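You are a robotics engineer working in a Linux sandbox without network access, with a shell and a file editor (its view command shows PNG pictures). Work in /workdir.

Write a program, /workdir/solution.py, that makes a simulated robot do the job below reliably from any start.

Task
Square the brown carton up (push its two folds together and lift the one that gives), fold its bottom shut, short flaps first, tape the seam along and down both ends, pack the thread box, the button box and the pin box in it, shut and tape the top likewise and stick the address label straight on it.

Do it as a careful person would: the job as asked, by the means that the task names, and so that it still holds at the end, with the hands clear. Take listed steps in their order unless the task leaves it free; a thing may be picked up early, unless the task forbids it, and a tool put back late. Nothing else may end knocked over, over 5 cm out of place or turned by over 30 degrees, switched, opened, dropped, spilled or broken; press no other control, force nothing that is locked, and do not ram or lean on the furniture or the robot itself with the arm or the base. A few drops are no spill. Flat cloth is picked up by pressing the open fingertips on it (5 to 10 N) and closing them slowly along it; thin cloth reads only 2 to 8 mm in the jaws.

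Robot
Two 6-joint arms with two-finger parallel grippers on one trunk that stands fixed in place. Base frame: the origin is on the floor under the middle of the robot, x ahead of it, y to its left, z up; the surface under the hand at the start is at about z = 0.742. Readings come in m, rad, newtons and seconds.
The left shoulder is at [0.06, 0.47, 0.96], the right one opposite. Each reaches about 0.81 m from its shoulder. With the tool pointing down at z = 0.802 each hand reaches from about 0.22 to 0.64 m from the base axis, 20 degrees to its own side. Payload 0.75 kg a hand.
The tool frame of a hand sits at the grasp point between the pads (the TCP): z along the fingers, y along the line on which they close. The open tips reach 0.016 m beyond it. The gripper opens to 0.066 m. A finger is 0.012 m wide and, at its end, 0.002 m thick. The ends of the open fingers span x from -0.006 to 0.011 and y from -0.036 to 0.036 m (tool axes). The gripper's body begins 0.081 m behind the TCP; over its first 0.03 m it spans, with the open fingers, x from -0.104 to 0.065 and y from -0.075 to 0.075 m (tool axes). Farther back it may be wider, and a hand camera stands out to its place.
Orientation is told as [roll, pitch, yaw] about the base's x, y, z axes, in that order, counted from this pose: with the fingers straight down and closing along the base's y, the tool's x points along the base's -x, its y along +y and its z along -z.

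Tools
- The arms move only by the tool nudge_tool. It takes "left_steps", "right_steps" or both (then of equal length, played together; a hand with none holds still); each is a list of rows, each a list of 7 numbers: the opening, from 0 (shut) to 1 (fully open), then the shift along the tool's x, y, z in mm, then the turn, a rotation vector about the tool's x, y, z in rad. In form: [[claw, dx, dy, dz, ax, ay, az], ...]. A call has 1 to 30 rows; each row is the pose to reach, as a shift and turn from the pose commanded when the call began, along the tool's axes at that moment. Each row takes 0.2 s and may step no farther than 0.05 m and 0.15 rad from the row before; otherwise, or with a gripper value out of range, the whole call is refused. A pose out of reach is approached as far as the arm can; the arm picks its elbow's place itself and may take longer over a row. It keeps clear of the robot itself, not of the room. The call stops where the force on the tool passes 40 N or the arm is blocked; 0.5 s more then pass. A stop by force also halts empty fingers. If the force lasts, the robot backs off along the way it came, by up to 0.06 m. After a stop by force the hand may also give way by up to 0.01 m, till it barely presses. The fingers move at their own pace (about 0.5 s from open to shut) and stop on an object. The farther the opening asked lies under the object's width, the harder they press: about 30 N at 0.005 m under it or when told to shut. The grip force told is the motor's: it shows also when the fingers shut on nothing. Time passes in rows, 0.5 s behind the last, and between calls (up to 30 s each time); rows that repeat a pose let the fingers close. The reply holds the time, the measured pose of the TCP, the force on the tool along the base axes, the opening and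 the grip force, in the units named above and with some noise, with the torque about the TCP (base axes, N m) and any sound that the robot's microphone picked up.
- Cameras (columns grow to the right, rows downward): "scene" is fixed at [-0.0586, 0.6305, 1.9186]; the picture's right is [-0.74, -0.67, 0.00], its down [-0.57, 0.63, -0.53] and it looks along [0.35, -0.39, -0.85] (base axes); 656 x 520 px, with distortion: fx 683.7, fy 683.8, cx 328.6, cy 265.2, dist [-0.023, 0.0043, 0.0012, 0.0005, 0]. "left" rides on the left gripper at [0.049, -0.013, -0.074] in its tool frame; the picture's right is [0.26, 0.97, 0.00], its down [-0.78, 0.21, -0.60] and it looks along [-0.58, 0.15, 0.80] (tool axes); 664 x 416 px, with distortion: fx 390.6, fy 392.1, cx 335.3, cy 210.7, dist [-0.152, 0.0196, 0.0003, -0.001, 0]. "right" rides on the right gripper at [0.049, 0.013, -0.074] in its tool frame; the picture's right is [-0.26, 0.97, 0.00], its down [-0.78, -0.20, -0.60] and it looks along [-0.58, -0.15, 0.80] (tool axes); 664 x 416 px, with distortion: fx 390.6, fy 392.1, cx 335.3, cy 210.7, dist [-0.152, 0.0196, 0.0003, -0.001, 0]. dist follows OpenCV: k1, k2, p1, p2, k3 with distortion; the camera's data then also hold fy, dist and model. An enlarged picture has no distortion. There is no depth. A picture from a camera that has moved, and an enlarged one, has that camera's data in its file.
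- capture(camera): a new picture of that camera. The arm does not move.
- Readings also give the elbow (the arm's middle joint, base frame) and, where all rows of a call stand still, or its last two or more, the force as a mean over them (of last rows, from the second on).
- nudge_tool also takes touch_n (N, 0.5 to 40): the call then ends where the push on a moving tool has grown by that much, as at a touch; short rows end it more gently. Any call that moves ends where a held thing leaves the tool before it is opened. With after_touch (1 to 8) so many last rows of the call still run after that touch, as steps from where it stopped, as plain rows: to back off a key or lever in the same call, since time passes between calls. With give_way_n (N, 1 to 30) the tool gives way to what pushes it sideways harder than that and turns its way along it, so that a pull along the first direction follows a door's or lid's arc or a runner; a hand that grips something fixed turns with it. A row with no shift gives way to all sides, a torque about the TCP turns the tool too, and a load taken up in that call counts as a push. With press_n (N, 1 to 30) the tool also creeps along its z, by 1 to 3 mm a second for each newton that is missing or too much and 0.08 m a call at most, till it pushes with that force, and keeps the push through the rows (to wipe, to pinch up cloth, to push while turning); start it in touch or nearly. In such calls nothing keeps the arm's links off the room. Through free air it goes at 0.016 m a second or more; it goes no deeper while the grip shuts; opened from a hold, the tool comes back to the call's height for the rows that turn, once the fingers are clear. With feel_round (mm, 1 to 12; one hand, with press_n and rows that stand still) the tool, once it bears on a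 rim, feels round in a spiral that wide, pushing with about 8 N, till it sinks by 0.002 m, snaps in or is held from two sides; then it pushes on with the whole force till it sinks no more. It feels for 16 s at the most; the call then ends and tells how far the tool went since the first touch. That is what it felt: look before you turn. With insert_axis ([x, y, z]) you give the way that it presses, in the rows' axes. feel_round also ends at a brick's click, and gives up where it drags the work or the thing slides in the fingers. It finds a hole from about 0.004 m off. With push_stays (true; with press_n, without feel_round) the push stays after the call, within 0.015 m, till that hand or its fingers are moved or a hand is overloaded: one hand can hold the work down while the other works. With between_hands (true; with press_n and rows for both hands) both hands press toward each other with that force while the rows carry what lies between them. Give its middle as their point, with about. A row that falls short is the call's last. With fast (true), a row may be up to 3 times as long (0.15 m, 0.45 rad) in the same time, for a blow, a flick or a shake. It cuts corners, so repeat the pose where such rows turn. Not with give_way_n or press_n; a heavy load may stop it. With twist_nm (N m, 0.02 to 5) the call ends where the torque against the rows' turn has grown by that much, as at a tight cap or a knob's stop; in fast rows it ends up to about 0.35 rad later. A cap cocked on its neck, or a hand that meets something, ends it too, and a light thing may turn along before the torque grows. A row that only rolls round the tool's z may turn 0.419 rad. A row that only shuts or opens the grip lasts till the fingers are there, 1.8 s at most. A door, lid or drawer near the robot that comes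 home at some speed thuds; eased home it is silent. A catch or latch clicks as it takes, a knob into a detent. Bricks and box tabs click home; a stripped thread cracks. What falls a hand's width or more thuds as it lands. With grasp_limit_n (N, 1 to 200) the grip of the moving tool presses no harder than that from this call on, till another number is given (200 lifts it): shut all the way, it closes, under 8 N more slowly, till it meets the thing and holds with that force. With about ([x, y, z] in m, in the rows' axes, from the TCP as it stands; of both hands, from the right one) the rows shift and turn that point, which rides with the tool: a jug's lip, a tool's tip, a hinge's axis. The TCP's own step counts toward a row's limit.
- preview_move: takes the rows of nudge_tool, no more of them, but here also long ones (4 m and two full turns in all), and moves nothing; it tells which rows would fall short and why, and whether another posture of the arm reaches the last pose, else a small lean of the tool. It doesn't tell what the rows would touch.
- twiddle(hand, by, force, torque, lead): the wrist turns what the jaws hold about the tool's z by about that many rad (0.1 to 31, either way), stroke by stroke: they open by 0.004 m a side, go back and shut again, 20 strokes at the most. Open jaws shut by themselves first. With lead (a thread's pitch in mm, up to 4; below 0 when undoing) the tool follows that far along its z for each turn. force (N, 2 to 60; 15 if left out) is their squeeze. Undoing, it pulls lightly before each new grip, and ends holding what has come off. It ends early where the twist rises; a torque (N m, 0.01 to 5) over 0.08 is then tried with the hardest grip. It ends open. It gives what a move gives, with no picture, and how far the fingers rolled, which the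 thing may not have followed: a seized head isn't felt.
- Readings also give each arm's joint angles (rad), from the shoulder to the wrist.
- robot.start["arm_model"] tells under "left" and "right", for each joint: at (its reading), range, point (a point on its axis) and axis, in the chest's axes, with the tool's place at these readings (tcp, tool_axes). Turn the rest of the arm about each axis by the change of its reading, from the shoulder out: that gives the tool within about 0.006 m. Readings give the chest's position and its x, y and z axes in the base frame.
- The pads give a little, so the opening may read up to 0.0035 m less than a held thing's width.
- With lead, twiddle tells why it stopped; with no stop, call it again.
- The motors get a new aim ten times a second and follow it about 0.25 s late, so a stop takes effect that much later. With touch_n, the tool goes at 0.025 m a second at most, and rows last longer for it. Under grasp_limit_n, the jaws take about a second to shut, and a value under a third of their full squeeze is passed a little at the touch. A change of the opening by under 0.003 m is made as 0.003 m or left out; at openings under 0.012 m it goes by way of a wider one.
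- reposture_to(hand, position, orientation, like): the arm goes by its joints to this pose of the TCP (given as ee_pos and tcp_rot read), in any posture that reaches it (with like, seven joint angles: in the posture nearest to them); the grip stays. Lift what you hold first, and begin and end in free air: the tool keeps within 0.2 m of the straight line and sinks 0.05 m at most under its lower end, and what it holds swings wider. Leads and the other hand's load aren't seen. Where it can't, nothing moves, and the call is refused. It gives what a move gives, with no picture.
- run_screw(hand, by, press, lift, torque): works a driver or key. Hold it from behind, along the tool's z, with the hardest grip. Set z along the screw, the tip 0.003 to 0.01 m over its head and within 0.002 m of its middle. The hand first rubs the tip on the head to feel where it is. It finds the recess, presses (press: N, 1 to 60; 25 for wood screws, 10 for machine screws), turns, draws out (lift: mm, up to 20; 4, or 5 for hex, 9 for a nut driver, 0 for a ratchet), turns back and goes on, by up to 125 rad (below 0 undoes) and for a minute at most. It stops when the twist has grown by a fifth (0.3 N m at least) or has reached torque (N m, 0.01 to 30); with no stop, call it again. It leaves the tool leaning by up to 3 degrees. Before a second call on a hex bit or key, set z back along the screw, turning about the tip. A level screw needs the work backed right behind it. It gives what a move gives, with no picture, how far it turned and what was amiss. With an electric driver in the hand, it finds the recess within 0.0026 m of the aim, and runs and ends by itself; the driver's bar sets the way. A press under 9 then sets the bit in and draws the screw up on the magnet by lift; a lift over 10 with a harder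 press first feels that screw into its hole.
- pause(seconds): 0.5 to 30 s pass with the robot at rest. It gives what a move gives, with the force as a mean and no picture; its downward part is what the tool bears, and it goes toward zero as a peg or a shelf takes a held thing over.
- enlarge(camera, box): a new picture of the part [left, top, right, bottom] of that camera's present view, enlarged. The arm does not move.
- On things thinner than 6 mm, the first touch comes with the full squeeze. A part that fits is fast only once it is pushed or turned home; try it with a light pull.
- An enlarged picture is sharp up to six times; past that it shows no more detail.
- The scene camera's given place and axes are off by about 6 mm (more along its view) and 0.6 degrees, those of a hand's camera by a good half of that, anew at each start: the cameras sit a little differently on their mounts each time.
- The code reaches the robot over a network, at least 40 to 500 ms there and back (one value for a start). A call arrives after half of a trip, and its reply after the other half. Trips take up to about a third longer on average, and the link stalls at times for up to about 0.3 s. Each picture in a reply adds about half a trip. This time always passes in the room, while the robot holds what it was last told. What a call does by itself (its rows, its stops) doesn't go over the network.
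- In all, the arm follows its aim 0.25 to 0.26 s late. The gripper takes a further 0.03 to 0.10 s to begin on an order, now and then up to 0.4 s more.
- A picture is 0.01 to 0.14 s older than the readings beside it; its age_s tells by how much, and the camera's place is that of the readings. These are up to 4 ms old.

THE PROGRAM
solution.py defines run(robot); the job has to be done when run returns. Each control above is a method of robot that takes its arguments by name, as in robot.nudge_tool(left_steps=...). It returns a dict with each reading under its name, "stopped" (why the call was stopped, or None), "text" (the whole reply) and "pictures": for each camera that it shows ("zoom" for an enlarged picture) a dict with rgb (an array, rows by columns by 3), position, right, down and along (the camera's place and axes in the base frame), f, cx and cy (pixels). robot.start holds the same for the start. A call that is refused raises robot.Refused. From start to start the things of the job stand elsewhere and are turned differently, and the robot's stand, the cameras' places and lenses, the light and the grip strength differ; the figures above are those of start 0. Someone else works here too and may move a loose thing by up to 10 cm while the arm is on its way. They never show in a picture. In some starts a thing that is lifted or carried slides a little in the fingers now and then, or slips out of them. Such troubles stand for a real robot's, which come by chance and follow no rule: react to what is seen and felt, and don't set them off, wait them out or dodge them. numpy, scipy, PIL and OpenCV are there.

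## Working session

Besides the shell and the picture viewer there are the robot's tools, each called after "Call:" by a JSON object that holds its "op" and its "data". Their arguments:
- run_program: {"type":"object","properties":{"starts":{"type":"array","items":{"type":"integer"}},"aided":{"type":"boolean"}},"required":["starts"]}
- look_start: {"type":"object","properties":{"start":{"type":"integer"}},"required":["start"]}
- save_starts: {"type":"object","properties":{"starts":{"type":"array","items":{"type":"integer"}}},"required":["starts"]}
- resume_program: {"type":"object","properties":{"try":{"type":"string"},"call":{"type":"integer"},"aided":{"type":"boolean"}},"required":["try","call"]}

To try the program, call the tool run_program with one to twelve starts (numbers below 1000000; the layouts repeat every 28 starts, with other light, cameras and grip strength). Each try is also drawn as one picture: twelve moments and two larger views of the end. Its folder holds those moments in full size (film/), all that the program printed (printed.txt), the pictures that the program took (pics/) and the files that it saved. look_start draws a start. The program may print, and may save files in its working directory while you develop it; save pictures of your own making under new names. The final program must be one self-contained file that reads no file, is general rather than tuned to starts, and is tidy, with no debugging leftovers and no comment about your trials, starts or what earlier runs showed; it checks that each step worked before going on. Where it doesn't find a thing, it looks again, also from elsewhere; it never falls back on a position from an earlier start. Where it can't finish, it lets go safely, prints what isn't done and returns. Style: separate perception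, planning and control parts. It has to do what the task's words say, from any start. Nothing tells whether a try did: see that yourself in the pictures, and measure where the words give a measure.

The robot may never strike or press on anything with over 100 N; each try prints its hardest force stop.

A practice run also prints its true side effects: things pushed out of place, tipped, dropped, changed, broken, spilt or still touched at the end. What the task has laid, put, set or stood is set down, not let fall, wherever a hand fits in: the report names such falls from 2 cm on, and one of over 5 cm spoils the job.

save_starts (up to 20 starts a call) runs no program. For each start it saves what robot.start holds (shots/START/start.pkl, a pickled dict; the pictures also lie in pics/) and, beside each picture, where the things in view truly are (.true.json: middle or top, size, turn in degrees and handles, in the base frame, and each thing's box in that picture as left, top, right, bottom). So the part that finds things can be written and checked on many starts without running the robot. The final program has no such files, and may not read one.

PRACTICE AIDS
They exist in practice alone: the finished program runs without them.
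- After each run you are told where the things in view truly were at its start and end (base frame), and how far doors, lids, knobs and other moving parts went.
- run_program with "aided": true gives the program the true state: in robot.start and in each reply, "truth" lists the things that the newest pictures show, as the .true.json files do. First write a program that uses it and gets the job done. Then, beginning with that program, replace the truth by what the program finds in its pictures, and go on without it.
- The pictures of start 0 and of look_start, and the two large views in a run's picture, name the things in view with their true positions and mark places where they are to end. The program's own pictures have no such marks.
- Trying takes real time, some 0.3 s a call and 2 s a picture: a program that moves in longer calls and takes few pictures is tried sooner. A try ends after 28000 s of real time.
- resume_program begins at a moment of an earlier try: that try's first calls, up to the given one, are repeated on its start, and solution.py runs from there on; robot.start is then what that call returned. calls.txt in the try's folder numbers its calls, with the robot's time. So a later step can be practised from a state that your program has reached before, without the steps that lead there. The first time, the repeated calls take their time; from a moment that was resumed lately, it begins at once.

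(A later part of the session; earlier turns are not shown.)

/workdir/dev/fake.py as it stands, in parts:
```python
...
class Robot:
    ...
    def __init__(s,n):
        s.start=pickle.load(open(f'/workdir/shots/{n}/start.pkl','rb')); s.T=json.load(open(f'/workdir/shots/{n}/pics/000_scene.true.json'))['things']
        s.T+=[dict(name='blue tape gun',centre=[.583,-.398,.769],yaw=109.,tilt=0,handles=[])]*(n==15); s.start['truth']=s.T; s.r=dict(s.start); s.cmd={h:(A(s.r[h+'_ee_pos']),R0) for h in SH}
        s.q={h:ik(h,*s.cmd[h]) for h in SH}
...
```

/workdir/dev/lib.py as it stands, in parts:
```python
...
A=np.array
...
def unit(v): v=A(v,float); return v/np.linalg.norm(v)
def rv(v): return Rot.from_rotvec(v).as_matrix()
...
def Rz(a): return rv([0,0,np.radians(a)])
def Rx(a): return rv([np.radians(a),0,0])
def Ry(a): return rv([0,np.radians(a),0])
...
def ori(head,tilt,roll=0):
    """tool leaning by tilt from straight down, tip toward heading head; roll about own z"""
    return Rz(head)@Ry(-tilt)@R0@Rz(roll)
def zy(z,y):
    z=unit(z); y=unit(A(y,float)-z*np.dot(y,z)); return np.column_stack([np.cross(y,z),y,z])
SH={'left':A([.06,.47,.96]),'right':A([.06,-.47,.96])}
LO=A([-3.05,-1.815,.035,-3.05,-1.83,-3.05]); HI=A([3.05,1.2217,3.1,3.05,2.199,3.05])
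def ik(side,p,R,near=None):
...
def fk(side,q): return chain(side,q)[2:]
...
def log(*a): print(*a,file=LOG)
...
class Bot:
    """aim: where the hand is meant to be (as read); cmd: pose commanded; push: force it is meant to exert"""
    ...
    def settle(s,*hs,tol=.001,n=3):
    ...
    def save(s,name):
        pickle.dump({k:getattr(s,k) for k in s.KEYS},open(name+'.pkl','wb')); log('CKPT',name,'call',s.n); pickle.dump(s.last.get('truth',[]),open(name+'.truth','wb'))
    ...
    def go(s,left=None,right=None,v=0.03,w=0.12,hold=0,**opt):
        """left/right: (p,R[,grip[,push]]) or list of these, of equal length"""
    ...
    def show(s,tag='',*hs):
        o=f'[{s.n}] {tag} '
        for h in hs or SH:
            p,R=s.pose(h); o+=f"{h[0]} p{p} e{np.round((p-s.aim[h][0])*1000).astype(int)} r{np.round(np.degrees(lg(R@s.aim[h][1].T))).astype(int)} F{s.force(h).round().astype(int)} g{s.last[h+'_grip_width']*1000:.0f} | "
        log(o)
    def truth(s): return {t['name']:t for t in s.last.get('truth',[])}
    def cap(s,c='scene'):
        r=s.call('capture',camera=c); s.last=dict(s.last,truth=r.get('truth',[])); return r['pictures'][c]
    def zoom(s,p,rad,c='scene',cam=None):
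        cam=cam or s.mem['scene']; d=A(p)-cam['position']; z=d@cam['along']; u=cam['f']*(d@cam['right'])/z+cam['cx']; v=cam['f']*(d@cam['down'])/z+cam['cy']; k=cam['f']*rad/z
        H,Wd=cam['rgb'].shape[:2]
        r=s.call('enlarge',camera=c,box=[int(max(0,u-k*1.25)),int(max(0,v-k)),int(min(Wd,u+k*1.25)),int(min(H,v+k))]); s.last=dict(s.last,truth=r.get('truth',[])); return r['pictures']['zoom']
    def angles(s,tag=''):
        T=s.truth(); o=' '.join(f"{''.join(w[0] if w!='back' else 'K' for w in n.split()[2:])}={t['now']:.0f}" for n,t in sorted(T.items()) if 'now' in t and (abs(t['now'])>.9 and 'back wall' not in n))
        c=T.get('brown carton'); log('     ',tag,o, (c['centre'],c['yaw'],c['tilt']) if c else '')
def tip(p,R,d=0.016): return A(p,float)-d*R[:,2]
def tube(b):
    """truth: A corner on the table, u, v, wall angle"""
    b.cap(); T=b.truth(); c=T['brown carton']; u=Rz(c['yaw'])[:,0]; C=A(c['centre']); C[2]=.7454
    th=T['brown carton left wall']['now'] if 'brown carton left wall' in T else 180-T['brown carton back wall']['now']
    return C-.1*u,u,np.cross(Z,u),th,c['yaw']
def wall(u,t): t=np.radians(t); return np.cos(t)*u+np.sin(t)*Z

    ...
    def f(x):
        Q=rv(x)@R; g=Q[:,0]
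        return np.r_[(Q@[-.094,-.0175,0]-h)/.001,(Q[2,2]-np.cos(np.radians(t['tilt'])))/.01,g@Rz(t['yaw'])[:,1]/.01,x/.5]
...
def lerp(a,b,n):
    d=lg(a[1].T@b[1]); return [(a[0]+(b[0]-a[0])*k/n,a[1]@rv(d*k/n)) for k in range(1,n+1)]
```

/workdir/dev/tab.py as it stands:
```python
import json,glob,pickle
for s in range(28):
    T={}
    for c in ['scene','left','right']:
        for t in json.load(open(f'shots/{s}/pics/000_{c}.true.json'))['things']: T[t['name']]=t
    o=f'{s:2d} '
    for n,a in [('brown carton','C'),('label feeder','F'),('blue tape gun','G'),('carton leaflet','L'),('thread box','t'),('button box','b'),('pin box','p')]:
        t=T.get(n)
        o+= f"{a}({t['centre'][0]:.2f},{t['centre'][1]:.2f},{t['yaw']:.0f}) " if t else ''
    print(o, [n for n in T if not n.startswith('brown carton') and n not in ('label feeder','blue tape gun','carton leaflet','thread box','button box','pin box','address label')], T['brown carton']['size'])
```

View /workdir/view/a.png

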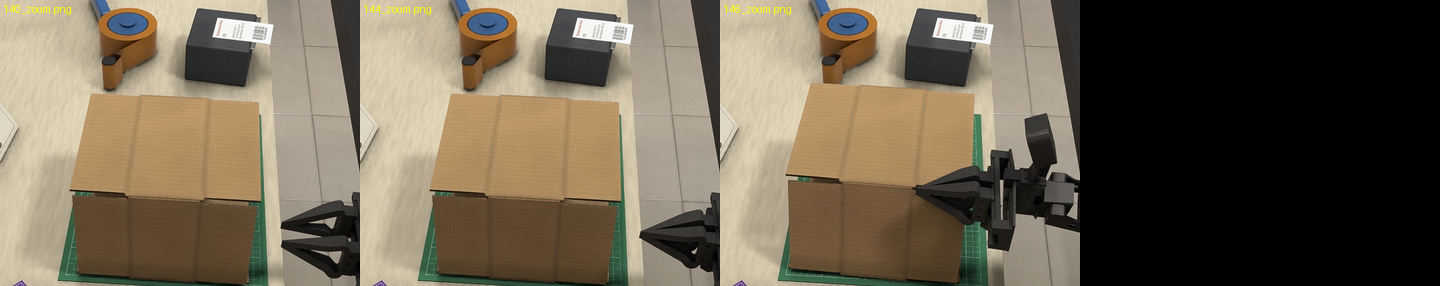

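```bash
cd /workdir && python3 dev/tab.py | cut -c1-220; cat dev/rect.py
```

```text
 0 C(0.41,0.12,-90) F(0.38,-0.24,-90) G(0.55,-0.31,93) t(0.34,0.29,83) b(0.54,0.36,-105) p(0.33,0.46,19)  [] [0.2, 0.096, 0.004]
 1 C(0.38,0.12,-104) F(0.38,-0.21,-103) G(0.56,-0.27,83) t(0.33,0.54,128) b(0.42,0.38,-155) p(0.55,0.36,-104)  [] [0.2, 0.096, 0.004]
 2 C(0.42,0.04,-80) F(0.35,-0.29,-110) G(0.59,-0.37,73) t(0.34,0.32,-84) b(0.55,0.29,119) p(0.45,0.33,-145)  [] [0.2, 0.096, 0.004]
 3 C(0.39,0.11,-76) F(0.35,-0.25,-89) G(0.55,-0.36,97) t(0.34,0.30,171) b(0.58,0.30,-103) p(0.36,0.40,62)  [] [0.2, 0.096, 0.004]
 4 C(0.47,0.04,-82) t(0.49,0.40,72) b(0.47,0.24,97) p(0.61,0.31,127)  [] [0.2, 0.096, 0.004]
 5 C(0.47,0.10,-90) F(0.38,-0.27,-70) t(0.36,0.42,-123) b(0.52,0.37,-177) p(0.36,0.30,126)  [] [0.2, 0.096, 0.004]
 6 C(0.41,0.17,-90) F(0.38,-0.19,-90) t(0.37,0.40,104) b(0.54,0.32,-49) p(0.31,0.53,-128)  [] [0.2, 0.096, 0.004]
 7 C(0.47,0.11,-94) F(0.49,-0.24,-69) t(0.41,0.34,65) b(0.62,0.41,104) p(0.52,0.32,-51)  [] [0.2, 0.096, 0.004]
 8 C(0.50,0.09,-96) F(0.44,-0.27,-83) t(0.40,0.34,79) b(0.62,0.38,168) p(0.56,0.30,-179)  [] [0.2, 0.096, 0.004]
 9 C(0.41,0.12,-90) t(0.35,0.34,-160) b(0.54,0.32,105) p(0.45,0.44,-121)  [] [0.2, 0.096, 0.004]
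10 C(0.37,0.14,-18) F(0.34,-0.23,-88) t(0.39,0.38,1) b(0.54,0.38,-103) p(0.30,0.49,-93)  [] [0.2, 0.096, 0.004]
11 C(0.42,0.10,-102) F(0.35,-0.26,-114) t(0.33,0.37,-145) b(0.55,0.34,-131) p(0.44,0.34,-115)  [] [0.2, 0.096, 0.004]
12 C(0.30,0.06,-84) F(0.34,-0.33,-87) L(0.73,0.05,-78) t(0.39,0.27,-172) b(0.34,0.38,145) p(0.51,0.28,97)  [] [0.2, 0.096, 0.004]
13 C(0.40,0.15,2) F(0.37,-0.21,-117) t(0.38,0.37,-45) b(0.61,0.35,-111) p(0.41,0.52,100)  [] [0.2, 0.096, 0.004]
14 C(0.43,0.20,-111) F(0.34,-0.17,-89) t(0.33,0.44,5) b(0.52,0.50,72) p(0.42,0.56,-161)  [] [0.2, 0.096, 0.004]
15 C(0.46,0.07,-90) F(0.39,-0.33,-98) t(0.41,0.30,-29) b(0.64,0.26,-46) p(0.38,0.45,-121)  [] [0.2, 0.096, 0.004]
16 C(0.43,0.17,-93) F(0.38,-0.20,-96) t(0.30,0.38,69) b(0.30,0.49,-89) p(0.43,0.39,-114)  [] [0.2, 0.096, 0.004]
17 C(0.42,0.21,-97) F(0.35,-0.19,-106) G(0.61,-0.23,107) t(0.35,0.42,0) b(0.46,0.40,-73) p(0.42,0.55,112)  [] [0.2, 0.096, 0.004]
18 C(0.42,0.08,-54) F(0.34,-0.28,-78) t(0.51,0.44,28) b(0.38,0.29,-117) p(0.38,0.43,41)  [] [0.2, 0.096, 0.004]
19 C(0.39,0.09,-95) t(0.51,0.37,-41) b(0.34,0.32,-120) p(0.31,0.44,114)  [] [0.2, 0.096, 0.004]
20 C(0.43,0.07,-111) F(0.36,-0.25,-119) L(0.77,0.18,-94) t(0.41,0.32,95) b(0.53,0.34,-68) p(0.46,0.45,63)  [] [0.2, 0.096, 0.004]
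21 C(0.46,0.11,-89) t(0.60,0.34,9) b(0.49,0.41,-100) p(0.42,0.32,-156)  [] [0.2, 0.096, 0.004]
22 C(0.39,0.09,-84) F(0.36,-0.29,-104) G(0.56,-0.31,95) t(0.33,0.35,-16) b(0.61,0.26,-163) p(0.46,0.35,-94)  [] [0.2, 0.096, 0.004]
23 C(0.41,0.07,-90) F(0.38,-0.29,-90) G(0.55,-0.36,93) t(0.34,0.25,-3) b(0.47,0.34,122) p(0.37,0.34,-129)  [] [0.2, 0.096, 0.004]
24 C(0.47,0.08,-95) F(0.45,-0.24,-86) t(0.46,0.34,-37) b(0.51,0.44,-15) p(0.68,0.29,172)  [] [0.2, 0.096, 0.004]
25 C(0.46,0.03,-95) F(0.40,-0.31,-74) t(0.39,0.35,-7) b(0.60,0.26,-153) p(0.47,0.25,-164)  [] [0.2, 0.096, 0.004]
26 C(0.44,0.05,-75) F(0.35,-0.31,-102) t(0.35,0.29,9) b(0.55,0.34,33) p(0.47,0.24,-168)  [] [0.2, 0.096, 0.004]
27 C(0.38,0.12,8) F(0.39,-0.25,-81) G(0.58,-0.29,103) t(0.44,0.40,-102) b(0.54,0.40,-161) p(0.29,0.45,-80)  [] [0.2, 0.096, 0.004]
import json,sys,numpy as np,cv2
def cam(f):
    c=json.load(open(f[:-4]+'.json')); c={k:(np.array(v) if isinstance(v,list) else v) for k,v in c.items()}; c['rgb']=cv2.imread(f); return c
def proj(c,P):
    d=P-c['position']; z=d@c['along']; x=d@c['right']/z; y=d@c['down']/z
    if c.get('dist') is not None:
        k1,k2,p1,p2,k3=c['dist']; r=x*x+y*y; k=1+k1*r+k2*r*r+k3*r**3; x,y=x*k+2*p1*x*y+p2*(r+2*x*x),y*k+p1*(r+2*y*y)+2*p2*x*y
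    return np.stack([c['f']*x+c['cx'],c.get('fy',c['f'])*y+c['cy']],-1)
def rect(c,O,a,b,w,h,res,grid=.01):
    i,j=np.meshgrid(np.arange(-w,w,res),np.arange(h,-h,-res)); uv=proj(c,O+i[...,None]*a+j[...,None]*b).astype('f4')
    im=cv2.remap(c['rgb'],uv[...,0],uv[...,1],cv2.INTER_LINEAR)
    if grid:
        for t in np.arange(-40,41):
            x=int(round((t*grid+w)/res)); y=int(round((h-t*grid)/res)); col=(0,0,255) if t==0 else (0,0,0) if t%5==0 else (110,110,110)
            if 0<=x<im.shape[1]: im[::3,x]=col
            if 0<=y<im.shape[0]: im[y,::3]=col
    return im
```

```bash
cd /workdir && cat > dev/plan.py <<'EOF'
from lib import *
def _rot(axis,a):
    c,s=np.cos(a),np.sin(a); M=np.zeros((len(a),3,3)); i,j=(axis+1)%3,(axis+2)%3
    M[:,axis,axis]=1; M[:,i,i]=M[:,j,j]=c; M[:,j,i]=s; M[:,i,j]=-s; return M
def hand_balls(side,g):
    h=.033*g; B=[]
    for s in (-1,1): B+=[(.003,s*(h+.001),.011,.006),(.002,s*(h+.003),-.002,.010),(.002,s*(h+.005),-.018,.014),(.001,s*(h+.008),-.038,.02),(0,s*(h+.008),-.06,.024)]
    B+=[(x,y,-.093,.019) for x in (-.016,.017) for y in (-.062,-.031,0,.031,.062)]
    B+=[(.05,-.013 if side=='left' else .013,-.082,.019),(-.096,0,-.116,.031),(-.056,0,-.11,.025)]+[(0,0,z,.042) for z in (-.135,-.168,-.2)]
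    return A(B)
def balls(side,Q,g,extra=None):
    Q=np.atleast_2d(Q); S=SH[side]; Ra=_rot(2,Q[:,0]); E=S+.3058*(Ra@_rot(1,Q[:,1]+.196))[:,:,2]; F=Ra@_rot(1,Q[:,1]+Q[:,2]); W=E+.3*F[:,:,2]
    R=F@_rot(2,Q[:,3])@_rot(1,Q[:,4])@_rot(2,Q[:,5]); P=W+.2*R[:,:,2]; H=hand_balls(side,g)
    if extra is not None: H=np.vstack([H,extra])
    t=np.linspace(0,.85,7)[None,:,None]
    return np.concatenate([P[:,None]+np.einsum('nij,kj->nki',R,H[:,:3]),E[:,None]+t*(W-E)[:,None]],1),np.r_[H[:,3],np.full(7,.036)]
def gaps(C,r,boxes):
    out={}
    for k,(c,half,R) in boxes.items():
        d=np.abs((C-c)@R)-half; out[k]=(np.linalg.norm(np.maximum(d,0),axis=-1)+np.minimum(d.max(-1),0)-r).min(-1)
    return out
FIXED={'table':(A([.7,0,.542]),A([.5,1.2,.2]),np.eye(3)),'stand':(A([-.03,0,.63]),A([.2,.7,.195]),np.eye(3))}
def room(b,skip=()):
    B=dict(FIXED); B.update(b.mem.get('boxes',{})); return {k:v for k,v in B.items() if k not in skip}
def note(b):
    """truth -> boxes"""
    B=b.mem.setdefault('boxes',{'poster':(A([.9,0,.9]),A([.15,.3,.16]),np.eye(3))}); T=b.truth(); pts=[]
    for n,t in T.items():
        if n in('thread box','button box','pin box','label feeder','blue tape gun') and 'size' in t: B[n]=(A(t['centre']),A(t['size'])/2+(.02,.02,0 ) * A(n=='label feeder'),Rz(t['yaw']))
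        if 'carton' in n and 'pivot' in t:
            c,p,ax=A(t['centre']),A(t['pivot']),unit(t['axis']); d=c-p; d-=ax*(d@ax); L=np.linalg.norm(d); d/=L
            w=.048 if 'wall' in n else .1 if ('front' in n or 'back' in n) else .068
            B[n]=(c,A([L,w,.002]),np.column_stack([d,ax,np.cross(d,ax)]))
    if 'brown carton' in T:
        t=T['brown carton']; u=Rz(t['yaw'])[:,0]; f=T.get('brown carton front top flap') or T.get('brown carton front bottom flap')
        if f: d=A(f['pivot'])-t['centre']; d=unit(d-u*(d@u)); B['brown carton front wall']=(A(t['centre']),A([.1,.048,.002]),np.column_stack([u,d,np.cross(u,d)]))
    return B
def other(h): return 'left' if h=='right' else 'right'
def clear(b,h,Q,g,boxes,extra=None,oq=None,name=False):
    C,r=balls(h,Q,g,extra); G=gaps(C,r,boxes); o=other(h); C2,r2=balls(o,b.q(o) if oq is None else oq,b.grip[o],b.mem.get('held'+o))
    G['arm']=(np.linalg.norm(C[:,:,None]-C2[:,None],axis=-1)-r[:,None]-r2).min((1,2))
    if name: return sorted((int(1000*v.min()),k.replace('brown carton ','')) for k,v in G.items())[:3]
    return np.min(list(G.values()),0)
QLO=LO+.08; QHI=HI-.06; QLO[4]=.2; QLO[0],QHI[0]=-1.9,1.9; QLO[2]=.3
def ikp(h,p,R):
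    q=ik(h,p,R,A([0,0,0,0,1.,0]))
    if q is None: return None
    if q[4]<0: q[3:]=q[3]+np.pi,-q[4],q[5]+np.pi
    q[3:]=(q[3:]+np.pi)%(2*np.pi)-np.pi; return q
WQ=A([.5,.5,.4,.2,.25,.12])
def route(b,h,p,R,g=None,skip=(),room_m=.025,seed=0):
    g=b.grip[h] if g is None else g; gg=max(g,b.grip[h]); B=room(b,skip); ex=b.mem.get('held'+h)
    q0=ik(h,*b.aim[h],b.q(h)); q1=ikp(h,p,R)
    if q1 is None or (q1<LO).any() or (q1>HI).any(): raise RuntimeError(f'{h} goal unreachable {p} {q1}')
    c0,c1=clear(b,h,A([q0,q1]),gg,B,ex); rng=np.random.default_rng(seed)
    dist=lambda a,c: np.linalg.norm((a-c)*WQ,axis=-1)
    def free(a,c):
        Q=np.linspace(a,c,int(dist(a,c)/.012)+2)
        need=np.minimum(room_m,np.minimum(c0-.002+.15*dist(Q,q0),c1-.002+.15*dist(Q,q1))); return (clear(b,h,Q,gg,B,ex)>=need).all()
    path=[q0,q1]
    if not free(q0,q1):
        trees=[([q0],[-1]),([q1],[-1])]; path=None
        for it in range(3000):
            (N,par),(M,pm)=trees[it%2],trees[1-it%2]
            x=np.clip(q0+(q1-q0)*rng.random()+rng.normal(size=6)*(.06+it/4000)/WQ,QLO,QHI); i=dist(A(N),x).argmin(); x=N[i]+(x-N[i])*min(1,.12/dist(x,N[i]))
            if not free(N[i],x): continue
            N.append(x); par.append(i); j=dist(A(M),x).argmin()
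            if free(x,M[j]):
                def back(N,par,i): return [] if i<0 else back(N,par,par[i])+[N[i]]
                path=back(N,par,len(N)-1)+back(M,pm,j)[::-1]; path=path[::-1] if it%2 else path; break
        if path is None: raise RuntimeError(f'{h} no route {c0} {c1} {clear(b,h,A([q0]),gg,B,ex,name=True)} {clear(b,h,A([q1]),gg,B,ex,name=True)}')
        for it in range(40):
            i,j=np.sort(rng.integers(0,len(path)-1,2))
            if i==j: continue
            x=path[i]+(path[i+1]-path[i])*rng.random()*(it%2); y=path[j+1]+(path[j]-path[j+1])*rng.random()*(it%2)
            if free(x,y): path=path[:i+1]+[x,y]*(it%2)+path[j+1:]
    Q=[x for a,c in zip(path,path[1:]) for x in np.linspace(a,c,int(max(dist(a,c)/.03,np.abs(a-c).max()/.12))+2)[1:]]
    return b.go(**{h:[(*fk(h,x),g) for x in Q]},v=.04,w=.14)
def check(b,tag,skip=(),**W):
    """log joint margins and clearances of pose lists"""
    Q={}
    for h,L in W.items():
        q=ikp(h,*L[0][:2]); Q[h]=[]
        for x in L:
            q=ik(h,*x[:2],q) if q is not None else None
            if q is None: log('   check',tag,h,'UNREACHABLE',x[0]); return
            Q[h].append(q)
        Q[h]=A(Q[h])
    for h,L in W.items():
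        g=L[-1][2] if len(L[-1])>2 and L[-1][2] is not None else b.grip[h]
        log('   check',tag,h,'margin',min((Q[h]-LO).min(),(HI-Q[h]).min()).round(2),'pitch',np.abs(Q[h][:,4]).min().round(2),clear(b,h,Q[h],g,room(b,skip),b.mem.get('held'+h),Q.get(other(h)),name=True))
EOF
cat > solution.py <<'EOF'
import sys; sys.path.insert(0,'/workdir/dev')
from plan import *
def run(robot):
    b=Bot(robot,'/workdir/runs/027_start15/held.pkl')
    def st(tag):
        b.zoom(A([.44,.05,.88]),.19); b.show(tag); b.angles(); note(b)
    b.cap(); note(b); p,R=b.aim['left']; R2=R@Ry(28); R2=R2 if R2[0,2]>0 else R@Ry(-28)
    b.go(left=(None,None,.4),hold=3); b.go(left=[(p+.04*Z,lerp((p,R),(p,R2),2)[0][1]),(p+.11*Z,R2)]); b.cap(); note(b); st('released'); b.save('stand')
    T=b.truth(); H={h:A(T[f'brown carton {h} bottom flap']['pivot']) for h in SH}; log(H,[T[f'brown carton {h} bottom flap']['axis'] for h in SH])
EOF
python3 dev/fake.py 15 2>&1 | tail -3
```

```text
    T=b.truth(); H={h:A(T[f'brown carton {h} bottom flap']['pivot']) for h in SH}; log(H,[T[f'brown carton {h} bottom flap']['axis'] for h in SH])
                        ~^^^^^^^^^^^^^^^^^^^^^^^^^^^^^^^^^
KeyError: 'brown carton right bottom flap'
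```

Call:
{"op": "resume_program", "data": {"try": "027_start15", "call": 138, "aided": true}}

```text
start 15: the program ran to its end; ended at 132 s after 5 calls; force stops 0; side effects: none; picture: runs/029_start15/film.png
truly, at the start (base frame, m): brown carton middle [0.463, 0.07, 0.744], turned -90.0 degrees; thread box middle [0.415, 0.301, 0.757], turned -29.0 degrees; brown carton inside top [0.421, 0.07, 0.815], turned -90.0 degrees; button box middle [0.637, 0.262, 0.756], turned -46.0 degrees; pin box middle [0.379, 0.451, 0.753], turned -121.0 degrees; address label middle [0.354, -0.325, 0.815], turned -98.0 degrees; brown carton back bottom flap middle [0.378, -0.07, 0.753], turned to 0.0 degrees (shut 90.0, open 0.0); brown carton left bottom flap middle [0.383, 0.1, 0.75], turned to 0.0 degrees (shut 90.0, open 0.0); brown carton front bottom flap middle [0.379, 0.07, 0.744], turned to 0.0 degrees (shut 90.0, open 0.0); brown carton back wall middle [0.462, -0.07, 0.753], turned to 178.0 degrees (shut 90.0, open 0.0); brown carton left wall middle [0.463, 0.1, 0.75], turned to 2.0 degrees (shut 90.0, open 0.0); brown carton left top flap middle [0.543, 0.099, 0.75], turned to 0.0 degrees (shut 90.0, open 0.0); brown carton back top flap middle [0.546, -0.071, 0.753], turned to 0.0 degrees (shut 90.0, open 0.0); brown carton front top flap middle [0.547, 0.069, 0.744], turned to 0.0 degrees (shut 90.0, open 0.0); label feeder middle [0.386, -0.329, 0.777], turned -98.0 degrees
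truly, at the end (base frame, m): brown carton middle [0.383, -0.001, 0.861], turned -34.0 degrees; thread box middle [0.412, 0.308, 0.757], turned -27.0 degrees; button box middle [0.637, 0.262, 0.756], turned -46.0 degrees; pin box middle [0.379, 0.451, 0.753], turned -121.0 degrees; address label middle [0.354, -0.325, 0.815], turned -98.0 degrees; brown carton back bottom flap middle [0.499, 0.084, 0.945], turned to 0.1 degrees (shut 90.0, open 0.0); brown carton left bottom flap middle [0.357, 0.098, 0.941], turned to 0.0 degrees (shut 90.0, open 0.0); brown carton front bottom flap middle [0.383, -0.001, 0.945], turned to 0.0 degrees (shut 90.0, open 0.0); brown carton right bottom flap middle [0.526, -0.015, 0.941], turned to -0.1 degrees (shut 90.0, open 0.0); brown carton back wall middle [0.499, 0.084, 0.861], turned to 110.7 degrees (shut 90.0, open 0.0); brown carton left wall middle [0.357, 0.098, 0.861], turned to 69.3 degrees (shut 90.0, open 0.0); brown carton right wall middle [0.526, -0.015, 0.861], turned to 69.3 degrees (shut 90.0, open 0.0); brown carton back top flap middle [0.499, 0.084, 0.777], turned to 0.1 degrees (shut 90.0, open 0.0); label feeder middle [0.386, -0.329, 0.777], turned -98.0 degrees; brown carton left top flap middle [0.357, 0.098, 0.781], turned to 0.0 degrees (shut 90.0, open 0.0); brown carton right top flap middle [0.526, -0.015, 0.781], turned to -0.0 degrees (shut 90.0, open 0.0)
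truly, parts that move: brown carton back bottom flap turns from 90 (shut) to 0 (open) degrees: 0 at the start, 0 to 0.1 on the way, 0.1 at the end; brown carton left bottom flap turns from 90 (shut) to 0 (open) degrees: 0 at the start, 0 to 0 on the way, 0 at the end; brown carton front bottom flap turns from 90 (shut) to 0 (open) degrees: 0 at the start, 0 to 0 on the way, 0 at the end; brown carton back wall turns from 90 (shut) to 0 (open) degrees: 178 at the start, 97.1 to 178 on the way, 110.7 at the end; brown carton left wall turns from 90 (shut) to 0 (open) degrees: 2 at the start, 2 to 82.9 on the way, 69.3 at the end; brown carton left top flap turns from 90 (shut) to 0 (open) degrees: 0 at the start, 0 to 0 on the way, 0 at the end; brown carton back top flap turns from 90 (shut) to 0 (open) degrees: 0 at the start, 0 to 0.1 on the way, 0.1 at the end; brown carton front top flap turns from 90 (shut) to 0 (open) degrees: 0 at the start, 0 to 1.3 on the way, 1.2 at the end
```

```bash
cd /workdir && dev/L 230
```

```text
/workdir/runs/029_start15
[143] released l p[0.4685 0.1089 1.0216] e[-1  2  3] r[0 0 0] F[ 12 -10   3] g26 | r p[ 0.4634 -0.1871  0.9767] e[-4  1  2] r[0 0 0] F[ 3  2 -1] g0 | 
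       lw=69 rw=69 ([0.383, -0.001, 0.861], -34.0, 90)
CKPT stand call 143
{'left': array([0.357, 0.098, 0.905]), 'right': array([ 0.526, -0.015,  0.905])} [[0.81, 0.59, 0.0], [-0.81, -0.59, 0.0]]
```

```bash
cd /workdir && cat > solution.py <<'EOF'
import sys; sys.path.insert(0,'/workdir/dev')
from plan import *
def run(robot):
    b=Bot(robot,'/workdir/runs/029_start15/stand.pkl')
    def st(tag):
        b.zoom(A([.44,.05,.90]),.17); b.show(tag); b.angles(); note(b)
    b.cap(); note(b)
    T=b.truth(); H={h:A(T[f'brown carton {h} bottom flap']['pivot']) for h in SH}; HD={'left':-54,'right':126}
    SK=[f'brown carton {h} bottom flap' for h in SH]
    def at(h,ang,r,tilt,off=.003):
        n=Rz(HD[h])[:,0]; t=np.radians(ang); R=ori(HD[h],tilt,0)
        if h=='right': R=rv(-np.radians(14)*n)@R
        return tip(H[h]+r*(np.sin(t)*n+np.cos(t)*Z)+off*(-np.cos(t)*n+np.sin(t)*Z),R),R,0.
    def both(L,**k):
        W={h:[at(h,*a) for a in L] for h in SH}; check(b,str(L[-1]),SK,**W); b.go(**W,**k)
    for h in SH: route(b,h,*at(h,-25,.06,40))
    b.settle('left','right'); st('ready'); b.save('ready')
    both([(0,.05,40),(20,.05,40),(45,.05,40)],v=.01)
    st('45'); both([(0,.06,40)]); st('back')
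    both([(45,.05,40),(70,.045,35),(90,.04,28)],v=.01)
    st('90'); both([(20,.07,35)]); st('back')
    both([(70,.045,30),(90,.04,28),(110,.035,25),(130,.035,25)],v=.01)
    st('130'); both([(45,.07,28)]); st('back'); b.save('short')
EOF
python3 dev/fake.py 15 2>&1 | tail -3; grep check /tmp/fake/log.txt
```

```text
    if q1 is None or (q1<LO).any() or (q1>HI).any(): raise RuntimeError(f'{h} goal unreachable {p} {q1}')
                                                     ^^^^^^^^^^^^^^^^^^^^^^^^^^^^^^^^^^^^^^^^^^^^^^^^^^^^
RuntimeError: right goal unreachable [ 0.5461 -0.0478  0.97  ] None
```

```bash
cd /workdir && python3 - <<'EOF'
s=open('solution.py').read()
s=s.replace("if h=='right': R=rv(-np.radians(14)*n)@R","if h=='right': R=ori(50,np.interp(ang,[0,90,130],[32,22,19]),0)@Rz(75)")
s=s.replace("at(h,-25,.06,40)","at(h,-20,.06,40)")
open('solution.py','w').write(s)
EOF
python3 dev/fake.py 15 2>&1 | tail -3; grep check /tmp/fake/log.txt;  sed -i 's/@Rz(75)/@Rz(-75)/' solution.py; python3 dev/fake.py 15 2>&1 | tail -3; grep check /tmp/fake/log.txt
```

```text
dry run ok
   check (45, 0.05, 40) left margin 1.07 pitch 0.39 [(37, 'left wall'), (39, 'front bottom flap'), (41, 'back bottom flap')]
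   check (45, 0.05, 40) right margin 0.41 pitch 0.97 [(19, 'front bottom flap'), (43, 'right wall'), (49, 'back bottom flap')]
   check (0, 0.06, 40) left margin 1.1 pitch 0.43 [(52, 'left wall'), (57, 'back bottom flap'), (57, 'front bottom flap')]
   check (0, 0.06, 40) right margin 0.53 pitch 1.0 [(27, 'front bottom flap'), (53, 'right wall'), (62, 'back bottom flap')]
   check (90, 0.04, 28) left margin 0.92 pitch 0.39 [(12, 'back bottom flap'), (12, 'front bottom flap'), (20, 'left wall')]
   check (90, 0.04, 28) right margin 0.28 pitch 1.14 [(-2, 'front bottom flap'), (29, 'right wall'), (32, 'arm')]
   check (20, 0.07, 35) left margin 1.11 pitch 0.61 [(49, 'front bottom flap'), (51, 'back bottom flap'), (60, 'left wall')]
   check (20, 0.07, 35) right margin 0.47 pitch 1.12 [(31, 'front bottom flap'), (54, 'back bottom flap'), (63, 'right wall')]
   check (130, 0.035, 25) left margin 0.9 pitch 0.62 [(-5, 'back bottom flap'), (-5, 'front bottom flap'), (-2, 'left wall')]
   check (130, 0.035, 25) right margin 0.2 pitch 1.21 [(-10, 'front bottom flap'), (9, 'right wall'), (22, 'back bottom flap')]
   check (45, 0.07, 28) left margin 0.96 pitch 0.79 [(20, 'arm'), (36, 'front bottom flap'), (48, 'back bottom flap')]
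   check (45, 0.07, 28) right margin 0.38 pitch 1.21 [(20, 'arm'), (28, 'front bottom flap'), (44, 'back bottom flap')]
dry run ok
   check (45, 0.05, 40) left margin 1.07 pitch 0.39 [(3, 'arm'), (37, 'left wall'), (39, 'front bottom flap')]
   check (45, 0.05, 40) right margin 0.41 pitch 0.97 [(3, 'arm'), (17, 'front bottom flap'), (40, 'right wall')]
   check (0, 0.06, 40) left margin 1.1 pitch 0.43 [(52, 'left wall'), (57, 'back bottom flap'), (57, 'front bottom flap')]
   check (0, 0.06, 40) right margin 0.53 pitch 1.0 [(26, 'front bottom flap'), (53, 'right wall'), (63, 'back bottom flap')]
   check (90, 0.04, 28) left margin 0.92 pitch 0.39 [(-24, 'arm'), (12, 'back bottom flap'), (12, 'front bottom flap')]
   check (90, 0.04, 28) right margin 0.28 pitch 1.14 [(-24, 'arm'), (-10, 'front bottom flap'), (27, 'right wall')]
   check (20, 0.07, 35) left margin 1.11 pitch 0.61 [(13, 'arm'), (49, 'front bottom flap'), (51, 'back bottom flap')]
   check (20, 0.07, 35) right margin 0.47 pitch 1.12 [(13, 'arm'), (31, 'front bottom flap'), (54, 'back bottom flap')]
   check (130, 0.035, 25) left margin 0.9 pitch 0.62 [(-24, 'arm'), (-5, 'back bottom flap'), (-5, 'front bottom flap')]
   check (130, 0.035, 25) right margin 0.2 pitch 1.21 [(-24, 'arm'), (-14, 'front bottom flap'), (8, 'right wall')]
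   check (45, 0.07, 28) left margin 0.96 pitch 0.79 [(-27, 'arm'), (36, 'front bottom flap'), (48, 'back bottom flap')]
   check (45, 0.07, 28) right margin 0.38 pitch 1.21 [(-27, 'arm'), (29, 'front bottom flap'), (45, 'back bottom flap')]
```

```bash
cd /workdir && sed -i 's/@Rz(-75)/@Rz(75)/' solution.py && sed -i 's/return tip(H\[h\]+r/return tip(H[h]+(.012*Rz(36)[:,0] if h=="right" else 0)+r/' solution.py
```

```text
(no output)
```

Call:
{"op": "resume_program", "data": {"try": "029_start15", "call": 143, "aided": true}}

```text
start 15: the program crashed; ended at 148 s after 11 calls; force stops 0; side effects: pc carton left bottom is still touched; pc carton back bottom is still touched; picture: runs/030_start15/film.png
truly, at the start (base frame, m): brown carton middle [0.463, 0.07, 0.744], turned -90.0 degrees; thread box middle [0.415, 0.301, 0.757], turned -29.0 degrees; brown carton inside top [0.421, 0.07, 0.815], turned -90.0 degrees; button box middle [0.637, 0.262, 0.756], turned -46.0 degrees; pin box middle [0.379, 0.451, 0.753], turned -121.0 degrees; address label middle [0.354, -0.325, 0.815], turned -98.0 degrees; brown carton back bottom flap middle [0.378, -0.07, 0.753], turned to 0.0 degrees (shut 90.0, open 0.0); brown carton left bottom flap middle [0.383, 0.1, 0.75], turned to 0.0 degrees (shut 90.0, open 0.0); brown carton front bottom flap middle [0.379, 0.07, 0.744], turned to 0.0 degrees (shut 90.0, open 0.0); brown carton back wall middle [0.462, -0.07, 0.753], turned to 178.0 degrees (shut 90.0, open 0.0); brown carton left wall middle [0.463, 0.1, 0.75], turned to 2.0 degrees (shut 90.0, open 0.0); brown carton left top flap middle [0.543, 0.099, 0.75], turned to 0.0 degrees (shut 90.0, open 0.0); brown carton back top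 flap middle [0.546, -0.071, 0.753], turned to 0.0 degrees (shut 90.0, open 0.0); brown carton front top flap middle [0.547, 0.069, 0.744], turned to 0.0 degrees (shut 90.0, open 0.0); label feeder middle [0.386, -0.329, 0.777], turned -98.0 degrees
truly, at the end (base frame, m): brown carton middle [0.366, -0.024, 0.867], turned -5.0 degrees; thread box middle [0.412, 0.308, 0.757], turned -27.0 degrees; button box middle [0.637, 0.262, 0.756], turned -46.0 degrees; pin box middle [0.379, 0.451, 0.753], turned -121.0 degrees; address label middle [0.354, -0.325, 0.815], turned -98.0 degrees; brown carton right bottom flap middle [0.51, 0.024, 0.94], turned to 1.2 degrees (shut 90.0, open 0.0); brown carton left bottom flap middle [0.309, 0.042, 0.953], turned to 1.4 degrees (shut 90.0, open 0.0); brown carton back bottom flap middle [0.448, 0.094, 0.951], turned to -1.4 degrees (shut 90.0, open 0.0); brown carton left wall middle [0.304, 0.046, 0.873], turned to 61.6 degrees (shut 90.0, open 0.0); brown carton right wall middle [0.506, 0.027, 0.86], turned to 61.6 degrees (shut 90.0, open 0.0); brown carton front bottom flap middle [0.371, -0.028, 0.951], turned to 0.0 degrees (shut 90.0, open 0.0); brown carton back wall middle [0.443, 0.096, 0.867], turned to 118.4 degrees (shut 90.0, open 0.0); brown carton left top flap middle [0.299, 0.049, 0.794], turned to 0.0 degrees (shut 90.0, open 0.0); brown carton right top flap middle [0.501, 0.03, 0.781], turned to -0.0 degrees (shut 90.0, open 0.0); brown carton back top flap middle [0.438, 0.1, 0.783], turned to 0.1 degrees (shut 90.0, open 0.0); brown carton front top flap middle [0.361, -0.021, 0.783], turned to 0.6 degrees (shut 90.0, open 0.0)
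truly, parts that move: brown carton back bottom flap turns from 90 (shut) to 0 (open) degrees: 0 at the start, -2.8 to 0.1 on the way, -1.4 at the end; brown carton left bottom flap turns from 90 (shut) to 0 (open) degrees: 0 at the start, 0 to 1.5 on the way, 1.4 at the end; brown carton front bottom flap turns from 90 (shut) to 0 (open) degrees: 0 at the start, 0 to 0 on the way, 0 at the end; brown carton back wall turns from 90 (shut) to 0 (open) degrees: 178 at the start, 110.6 to 178 on the way, 118.4 at the end; brown carton left wall turns from 90 (shut) to 0 (open) degrees: 2 at the start, 2 to 69.4 on the way, 61.6 at the end; brown carton left top flap turns from 90 (shut) to 0 (open) degrees: 0 at the start, 0 to 0 on the way, 0 at the end; brown carton back top flap turns from 90 (shut) to 0 (open) degrees: 0 at the start, -0.4 to 0.1 on the way, 0.1 at the end; brown carton front top flap turns from 90 (shut) to 0 (open) degrees: 0 at the start, 0 to 1.3 on the way, 0.6 at the end
Traceback (most recent call last):
  File "solution.py", line 20, in run
    both([(45,.05,40),(70,.045,35),(90,.04,28)],v=.01)
    ~~~~^^^^^^^^^^^^^^^^^^^^^^^^^^^^^^^^^^^^^^^^^^^^^^
  File "solution.py", line 15, in both
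    W={h:[at(h,*a) for a in L] for h in SH}; check(b,str(L[-1]),SK,**W); b.go(**W,**k)
                                                                         ~~~~^^^^^^^^^
  File "/workdir/dev/lib.py", line 104, in go
    if q2 is None or (q2<LO).any() or (q2>HI).any(): raise RuntimeError(f'{h} unreachable row {i}/{len(path[h])} {p} {q2}')
                                                     ^^^^^^^^^^^^^^^^^^^^^^^^^^^^^^^^^^^^^^^^^^^^^^^^^^^^^^^^^^^^^^^^^^^^^^
RuntimeError: right unreachable row 9/10 [0.5083 0.0198 0.9228] None
```

```bash
cd /workdir && dev/L 230 | grep -v check; dev/V 4 0.55 zoom
```

```text
/workdir/runs/030_start15
[150] ready l p[0.3381 0.1248 0.9744] e[1 0 2] r[0 0 0] F[-2  4  2] g0 | r p[ 0.5441 -0.0352  0.9716] e[ 0 -2 -2] r[0 0 0] F[18 15  1] g0 | 
       lw=69 rw=69 ([0.383, -0.001, 0.861], -34.0, 90)
CKPT ready call 150
[152] 45 l p[0.3644 0.0758 0.9581] e[-6 -4  3] r[ 0  0 -1] F[-8  8  4] g0 | r p[ 0.5235 -0.001   0.9682] e[ 12 -14  11] r[ 1 -1 -2] F[-11 -15   0] g0 | 
       Kbf=-3 lbf=2 lw=43 rbf=6 rw=43 ([0.361, -0.035, 0.861], -2.0, 90)
[154] back l p[0.3481 0.1104 0.9799] e[-1  2  3] r[0 0 0] F[ 6 -8  1] g0 | r p[ 0.5312 -0.0207  0.9771] e[-1 -4 -1] r[0 0 0] F[17 16  2] g0 | 
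       Kbf=-1 lbf=1 lw=62 rbf=1 rw=62 ([0.366, -0.024, 0.867], -5.0, 88)
```

View /workdir/view/a.png

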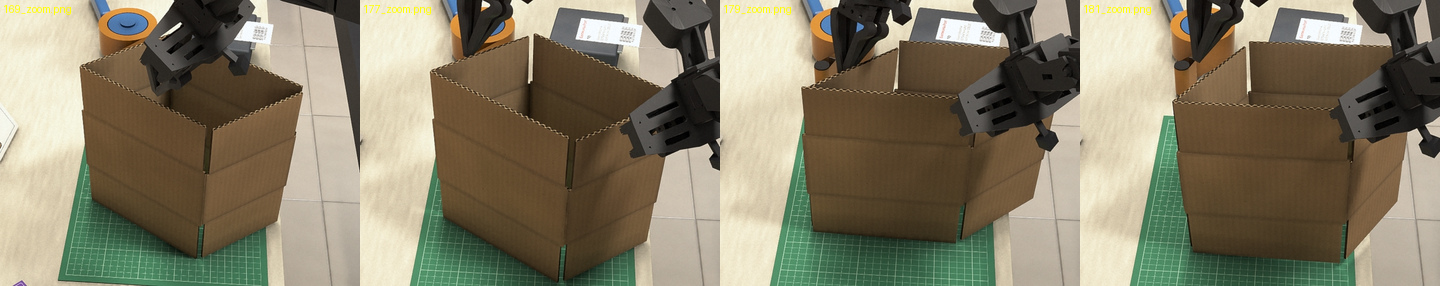

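```bash
cd /workdir
cat > solution.py <<'EOF'
import sys; sys.path.insert(0,'/workdir/dev')
from plan import *
def run(robot):
    b=Bot(robot,'/workdir/runs/021_start15/rest.pkl')
    def st(tag,pic=True):
        b.zoom(A([.42,.03,.89]),.17) if pic else b.cap(); b.show(tag); b.angles(); note(b)
    b.go(left=(b.aim['left'][0]+[0,.04,.16],None),right=(b.aim['right'][0]+[0,-.1,.1],None))
    a,u,v,th,yaw=tube(b); note(b); roof=a+.05*u+.14*wall(u,th)
    R=zy(v,Z); G=tip(roof-.033*v,R)
    route(b,'left',G-.11*v,R,.5); b.settle('left'); st('pre',0)
    b.go(left=(G,R),v=.02); b.go(left=(G,R,0),hold=3); b.go(left=(G+.07*Z,R),v=.02)
    R2=zy(-Z,X); C=A([.40,.03,.742]); G2=tip(C+.069*X+.05*Y+.151*Z,R2)
    P=lerp((G+.07*Z,R),(G2+.025*Z,R2),2); b.go(left=[(P[0][0]+.03*Z,P[0][1]),P[1]]); b.settle('left')
    b.go(left=(G2+.005*Z,R2),v=.01); st('down',0)
    b.go(left=(None,None,.4),hold=3); b.go(left=[(G2+.04*Z,Rx(-14)@R2),(G2+.11*Z,Rx(-28)@R2)]); st('released'); b.save('stand')
    T=b.truth(); H={h:A(T[f'brown carton {h} bottom flap']['pivot']) for h in SH}; C=(H['left']+H['right'])/2; log(H)
    SK=[f'brown carton {h} bottom flap' for h in SH]; HD={'left':-90,'right':90}
    def at(h,ang,r,tilt,off=.003):
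        n=Rz(HD[h])[:,0]; t=np.radians(ang); R=ori(HD[h],tilt,0)
        return tip(C-.1*n+r*(np.sin(t)*n+np.cos(t)*Z)+off*(-np.cos(t)*n+np.sin(t)*Z),R),R,.8
    def both(L,**k):
        W={h:[at(h,*a) for a in L] for h in SH}; b.go(**W,**k)
    for h in SH: route(b,h,*at(h,-30,.065,50))
    b.settle('left','right'); st('ready'); b.save('ready')
    both([(0,.055,50)],v=.01); st('0',0); both([(20,.055,50)],v=.01); st('20',0); both([(45,.055,50)],v=.01)
    st('45'); both([(0,.06,50)]); st('back',0)
    both([(45,.055,50),(70,.05,45),(90,.045,38)],v=.01)
    st('90'); both([(20,.07,45)]); st('back'); b.save('ninety')
EOF
python3 dev/fake.py 15 2>&1 | tail -3
```

```text
    if q1 is None or (q1<LO).any() or (q1>HI).any(): raise RuntimeError(f'{h} goal unreachable {p} {q1}')
                                                     ^^^^^^^^^^^^^^^^^^^^^^^^^^^^^^^^^^^^^^^^^^^^^^^^^^^^
RuntimeError: left goal unreachable [ 0.304  -0.0199  0.7503] [-1.4812  1.2936  1.1746  1.6409  1.515  -0.8994]
```

Call:
{"op": "resume_program", "data": {"try": "021_start15", "call": 115, "aided": true}}

```text
start 15: the program ran to its end; ended at 152 s after 38 calls; force stops 0; side effects: pc carton back bottom is still touched; pc carton front bottom is still touched; pc carton left bottom is still touched; pc carton right bottom is still touched; picture: runs/031_start15/film.png
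truly, at the start (base frame, m): brown carton middle [0.463, 0.07, 0.744], turned -90.0 degrees; thread box middle [0.415, 0.301, 0.757], turned -29.0 degrees; brown carton inside top [0.421, 0.07, 0.815], turned -90.0 degrees; button box middle [0.637, 0.262, 0.756], turned -46.0 degrees; pin box middle [0.379, 0.451, 0.753], turned -121.0 degrees; address label middle [0.354, -0.325, 0.815], turned -98.0 degrees; brown carton back bottom flap middle [0.378, -0.07, 0.753], turned to 0.0 degrees (shut 90.0, open 0.0); brown carton left bottom flap middle [0.383, 0.1, 0.75], turned to 0.0 degrees (shut 90.0, open 0.0); brown carton front bottom flap middle [0.379, 0.07, 0.744], turned to 0.0 degrees (shut 90.0, open 0.0); brown carton back wall middle [0.462, -0.07, 0.753], turned to 178.0 degrees (shut 90.0, open 0.0); brown carton left wall middle [0.463, 0.1, 0.75], turned to 2.0 degrees (shut 90.0, open 0.0); brown carton left top flap middle [0.543, 0.099, 0.75], turned to 0.0 degrees (shut 90.0, open 0.0); brown carton back top flap middle [0.546, -0.071, 0.753], turned to 0.0 degrees (shut 90.0, open 0.0); brown carton front top flap middle [0.547, 0.069, 0.744], turned to 0.0 degrees (shut 90.0, open 0.0); label feeder middle [0.386, -0.329, 0.777], turned -98.0 degrees
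truly, at the end (base frame, m): brown carton middle [0.345, 0.018, 0.893], turned -27.0 degrees; thread box middle [0.413, 0.309, 0.757], turned -27.0 degrees; button box middle [0.637, 0.262, 0.756], turned -46.0 degrees; pin box middle [0.379, 0.451, 0.753], turned -121.0 degrees; address label middle [0.354, -0.325, 0.815], turned -98.0 degrees; brown carton front bottom flap middle [0.345, 0.016, 0.976], turned to -1.3 degrees (shut 90.0, open 0.0); brown carton back bottom flap middle [0.465, 0.096, 0.977], turned to -1.5 degrees (shut 90.0, open 0.0); brown carton left bottom flap middle [0.316, 0.103, 0.974], turned to 1.4 degrees (shut 90.0, open 0.0); brown carton right bottom flap middle [0.494, 0.009, 0.971], turned to 1.3 degrees (shut 90.0, open 0.0); brown carton back wall middle [0.464, 0.097, 0.893], turned to 120.0 degrees (shut 90.0, open 0.0); brown carton left wall middle [0.315, 0.105, 0.894], turned to 60.0 degrees (shut 90.0, open 0.0); brown carton right wall middle [0.494, 0.01, 0.891], turned to 60.0 degrees (shut 90.0, open 0.0); brown carton back top flap middle [0.464, 0.099, 0.809], turned to -1.0 degrees (shut 90.0, open 0.0); brown carton left top flap middle [0.314, 0.107, 0.815], turned to 0.0 degrees (shut 90.0, open 0.0); brown carton front top flap middle [0.344, 0.019, 0.809], turned to -0.3 degrees (shut 90.0, open 0.0); brown carton right top flap middle [0.493, 0.011, 0.811], turned to -0.0 degrees (shut 90.0, open 0.0)
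truly, parts that move: brown carton back bottom flap turns from 90 (shut) to 0 (open) degrees: 0 at the start, -5.6 to 0.1 on the way, -1.5 at the end; brown carton left bottom flap turns from 90 (shut) to 0 (open) degrees: 0 at the start, 0 to 6.1 on the way, 1.4 at the end; brown carton front bottom flap turns from 90 (shut) to 0 (open) degrees: 0 at the start, -3.4 to 0 on the way, -1.3 at the end; brown carton back wall turns from 90 (shut) to 0 (open) degrees: 178 at the start, 97.1 to 178 on the way, 120 at the end; brown carton left wall turns from 90 (shut) to 0 (open) degrees: 2 at the start, 2 to 82.9 on the way, 60 at the end; brown carton left top flap turns from 90 (shut) to 0 (open) degrees: 0 at the start, 0 to 0 on the way, 0 at the end; brown carton back top flap turns from 90 (shut) to 0 (open) degrees: 0 at the start, -7.6 to 0.1 on the way, -1 at the end; brown carton front top flap turns from 90 (shut) to 0 (open) degrees: 0 at the start, -0.3 to 2.2 on the way, -0.3 at the end
```

```bash
cd /workdir && dev/L 230 | grep -v check; dev/V 5 0.45 zoom
```

```text
/workdir/runs/031_start15
[123] pre l p[0.3037 0.1148 0.885 ] e[-1 -1  1] r[0 0 0] F[-1  1 -6] g33 | r p[ 0.4657 -0.2064  0.9983] e[-2  1  4] r[0 0 0] F[ 5  2 -4] g0 | 
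       lw=83 rw=83 ([0.463, 0.08, 0.744], -91.0, 0)
[132] down l p[0.4736 0.0809 0.9198] e[5 1 6] r[-1  0  1] F[ 17 -16   3] g3 | r p[ 0.4659 -0.2065  1.0002] e[-2  1  5] r[0 0 0] F[ 2  1 -1] g0 | 
       ftf=2 lw=74 rw=74 ([0.335, 0.072, 0.862], -88.0, 90)
[135] released l p[0.4705 0.0795 1.017 ] e[ 1 -1 -2] r[0 0 0] F[ 16 -12   4] g27 | r p[ 0.4657 -0.2066  1.0005] e[-2  1  6] r[0 0 0] F[ 4  1 -2] g0 | 
       lw=74 rw=74 ([0.336, 0.073, 0.861], -88.0, 90)
CKPT stand call 135
{'left': array([0.403, 0.158, 0.905]), 'right': array([ 0.408, -0.045,  0.905])}
[141] ready l p[0.4056 0.2029 0.9723] e[ 0 -1  2] r[0 0 0] F[ 2  0 -5] g53 | r p[ 0.4042 -0.09    0.9703] e[-1  1  0] r[0 0 1] F[-9 -4  0] g53 | 
       ftf=2 lw=74 rw=74 ([0.336, 0.073, 0.861], -88.0, 90)
CKPT ready call 141
[143] 0 l p[0.4066 0.1732 0.9703] e[1 1 0] r[0 0 0] F[-7  5  0] g53 | r p[ 0.405  -0.06    0.9708] e[ 0 -1  1] r[0 0 0] F[-7 -6  0] g53 | 
       ftf=1 lw=74 rw=74 ([0.331, 0.062, 0.861], -80.0, 90)
[145] 20 l p[0.4068 0.1538 0.9665] e[ 1  1 -1] r[0 0 0] F[-7  5  1] g53 | r p[ 0.4064 -0.0417  0.969 ] e[ 1 -2  1] r[0 0 0] F[-7 -8  1] g53 | 
       ftf=1 lbf=4 lw=57 rbf=2 rw=57 ([0.318, 0.049, 0.861], -54.0, 90)
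[147] 45 l p[0.4078 0.1329 0.9579] e[2 1 2] r[0 0 1] F[-9  8  4] g53 | r p[ 0.4111 -0.0237  0.9575] e[ 6 -5  1] r[ 0  0 -1] F[-6 -9  2] g53 | 
       lbf=3 lw=42 rbf=4 rw=42 ([0.309, 0.054, 0.861], -42.0, 90)
[149] back l p[0.4069 0.1713 0.9766] e[1 0 1] r[ 0 -1  0] F[10 -5 -4] g53 | r p[ 0.4052 -0.058   0.9754] e[0 1 0] r[0 0 0] F[ 9  7 -2] g53 | 
       lbf=2 lw=64 rbf=2 rw=64 ([0.31, 0.048, 0.864], -45.0, 89)
[151] 90 l p[0.4111 0.1158 0.9454] e[ 6 -6 25] r[-3  0  2] F[-10   8  19] g53 | r p[ 0.4122 -0.0135  0.9221] e[ 7 -5  1] r[ 0  0 -1] F[ -9 -11  -1] g53 | 
       Kbf=-6 Ktf=-8 fbf=-3 lbf=6 lw=35 rbf=3 rw=35 ([0.332, 0.037, 0.861], -24.0, 90)
[153] back l p[0.4067 0.1483 0.9825] e[ 1  2 -1] r[0 0 0] F[ 8 -5 -3] g53 | r p[ 0.4057 -0.0342  0.9812] e[ 0 -1 -2] r[0 0 0] F[11 10 -2] g53 | 
       Kbf=-2 Ktf=-1 fbf=-1 lbf=1 lw=60 rbf=1 rw=60 ([0.345, 0.018, 0.893], -27.0, 89)
CKPT ninety call 153
```

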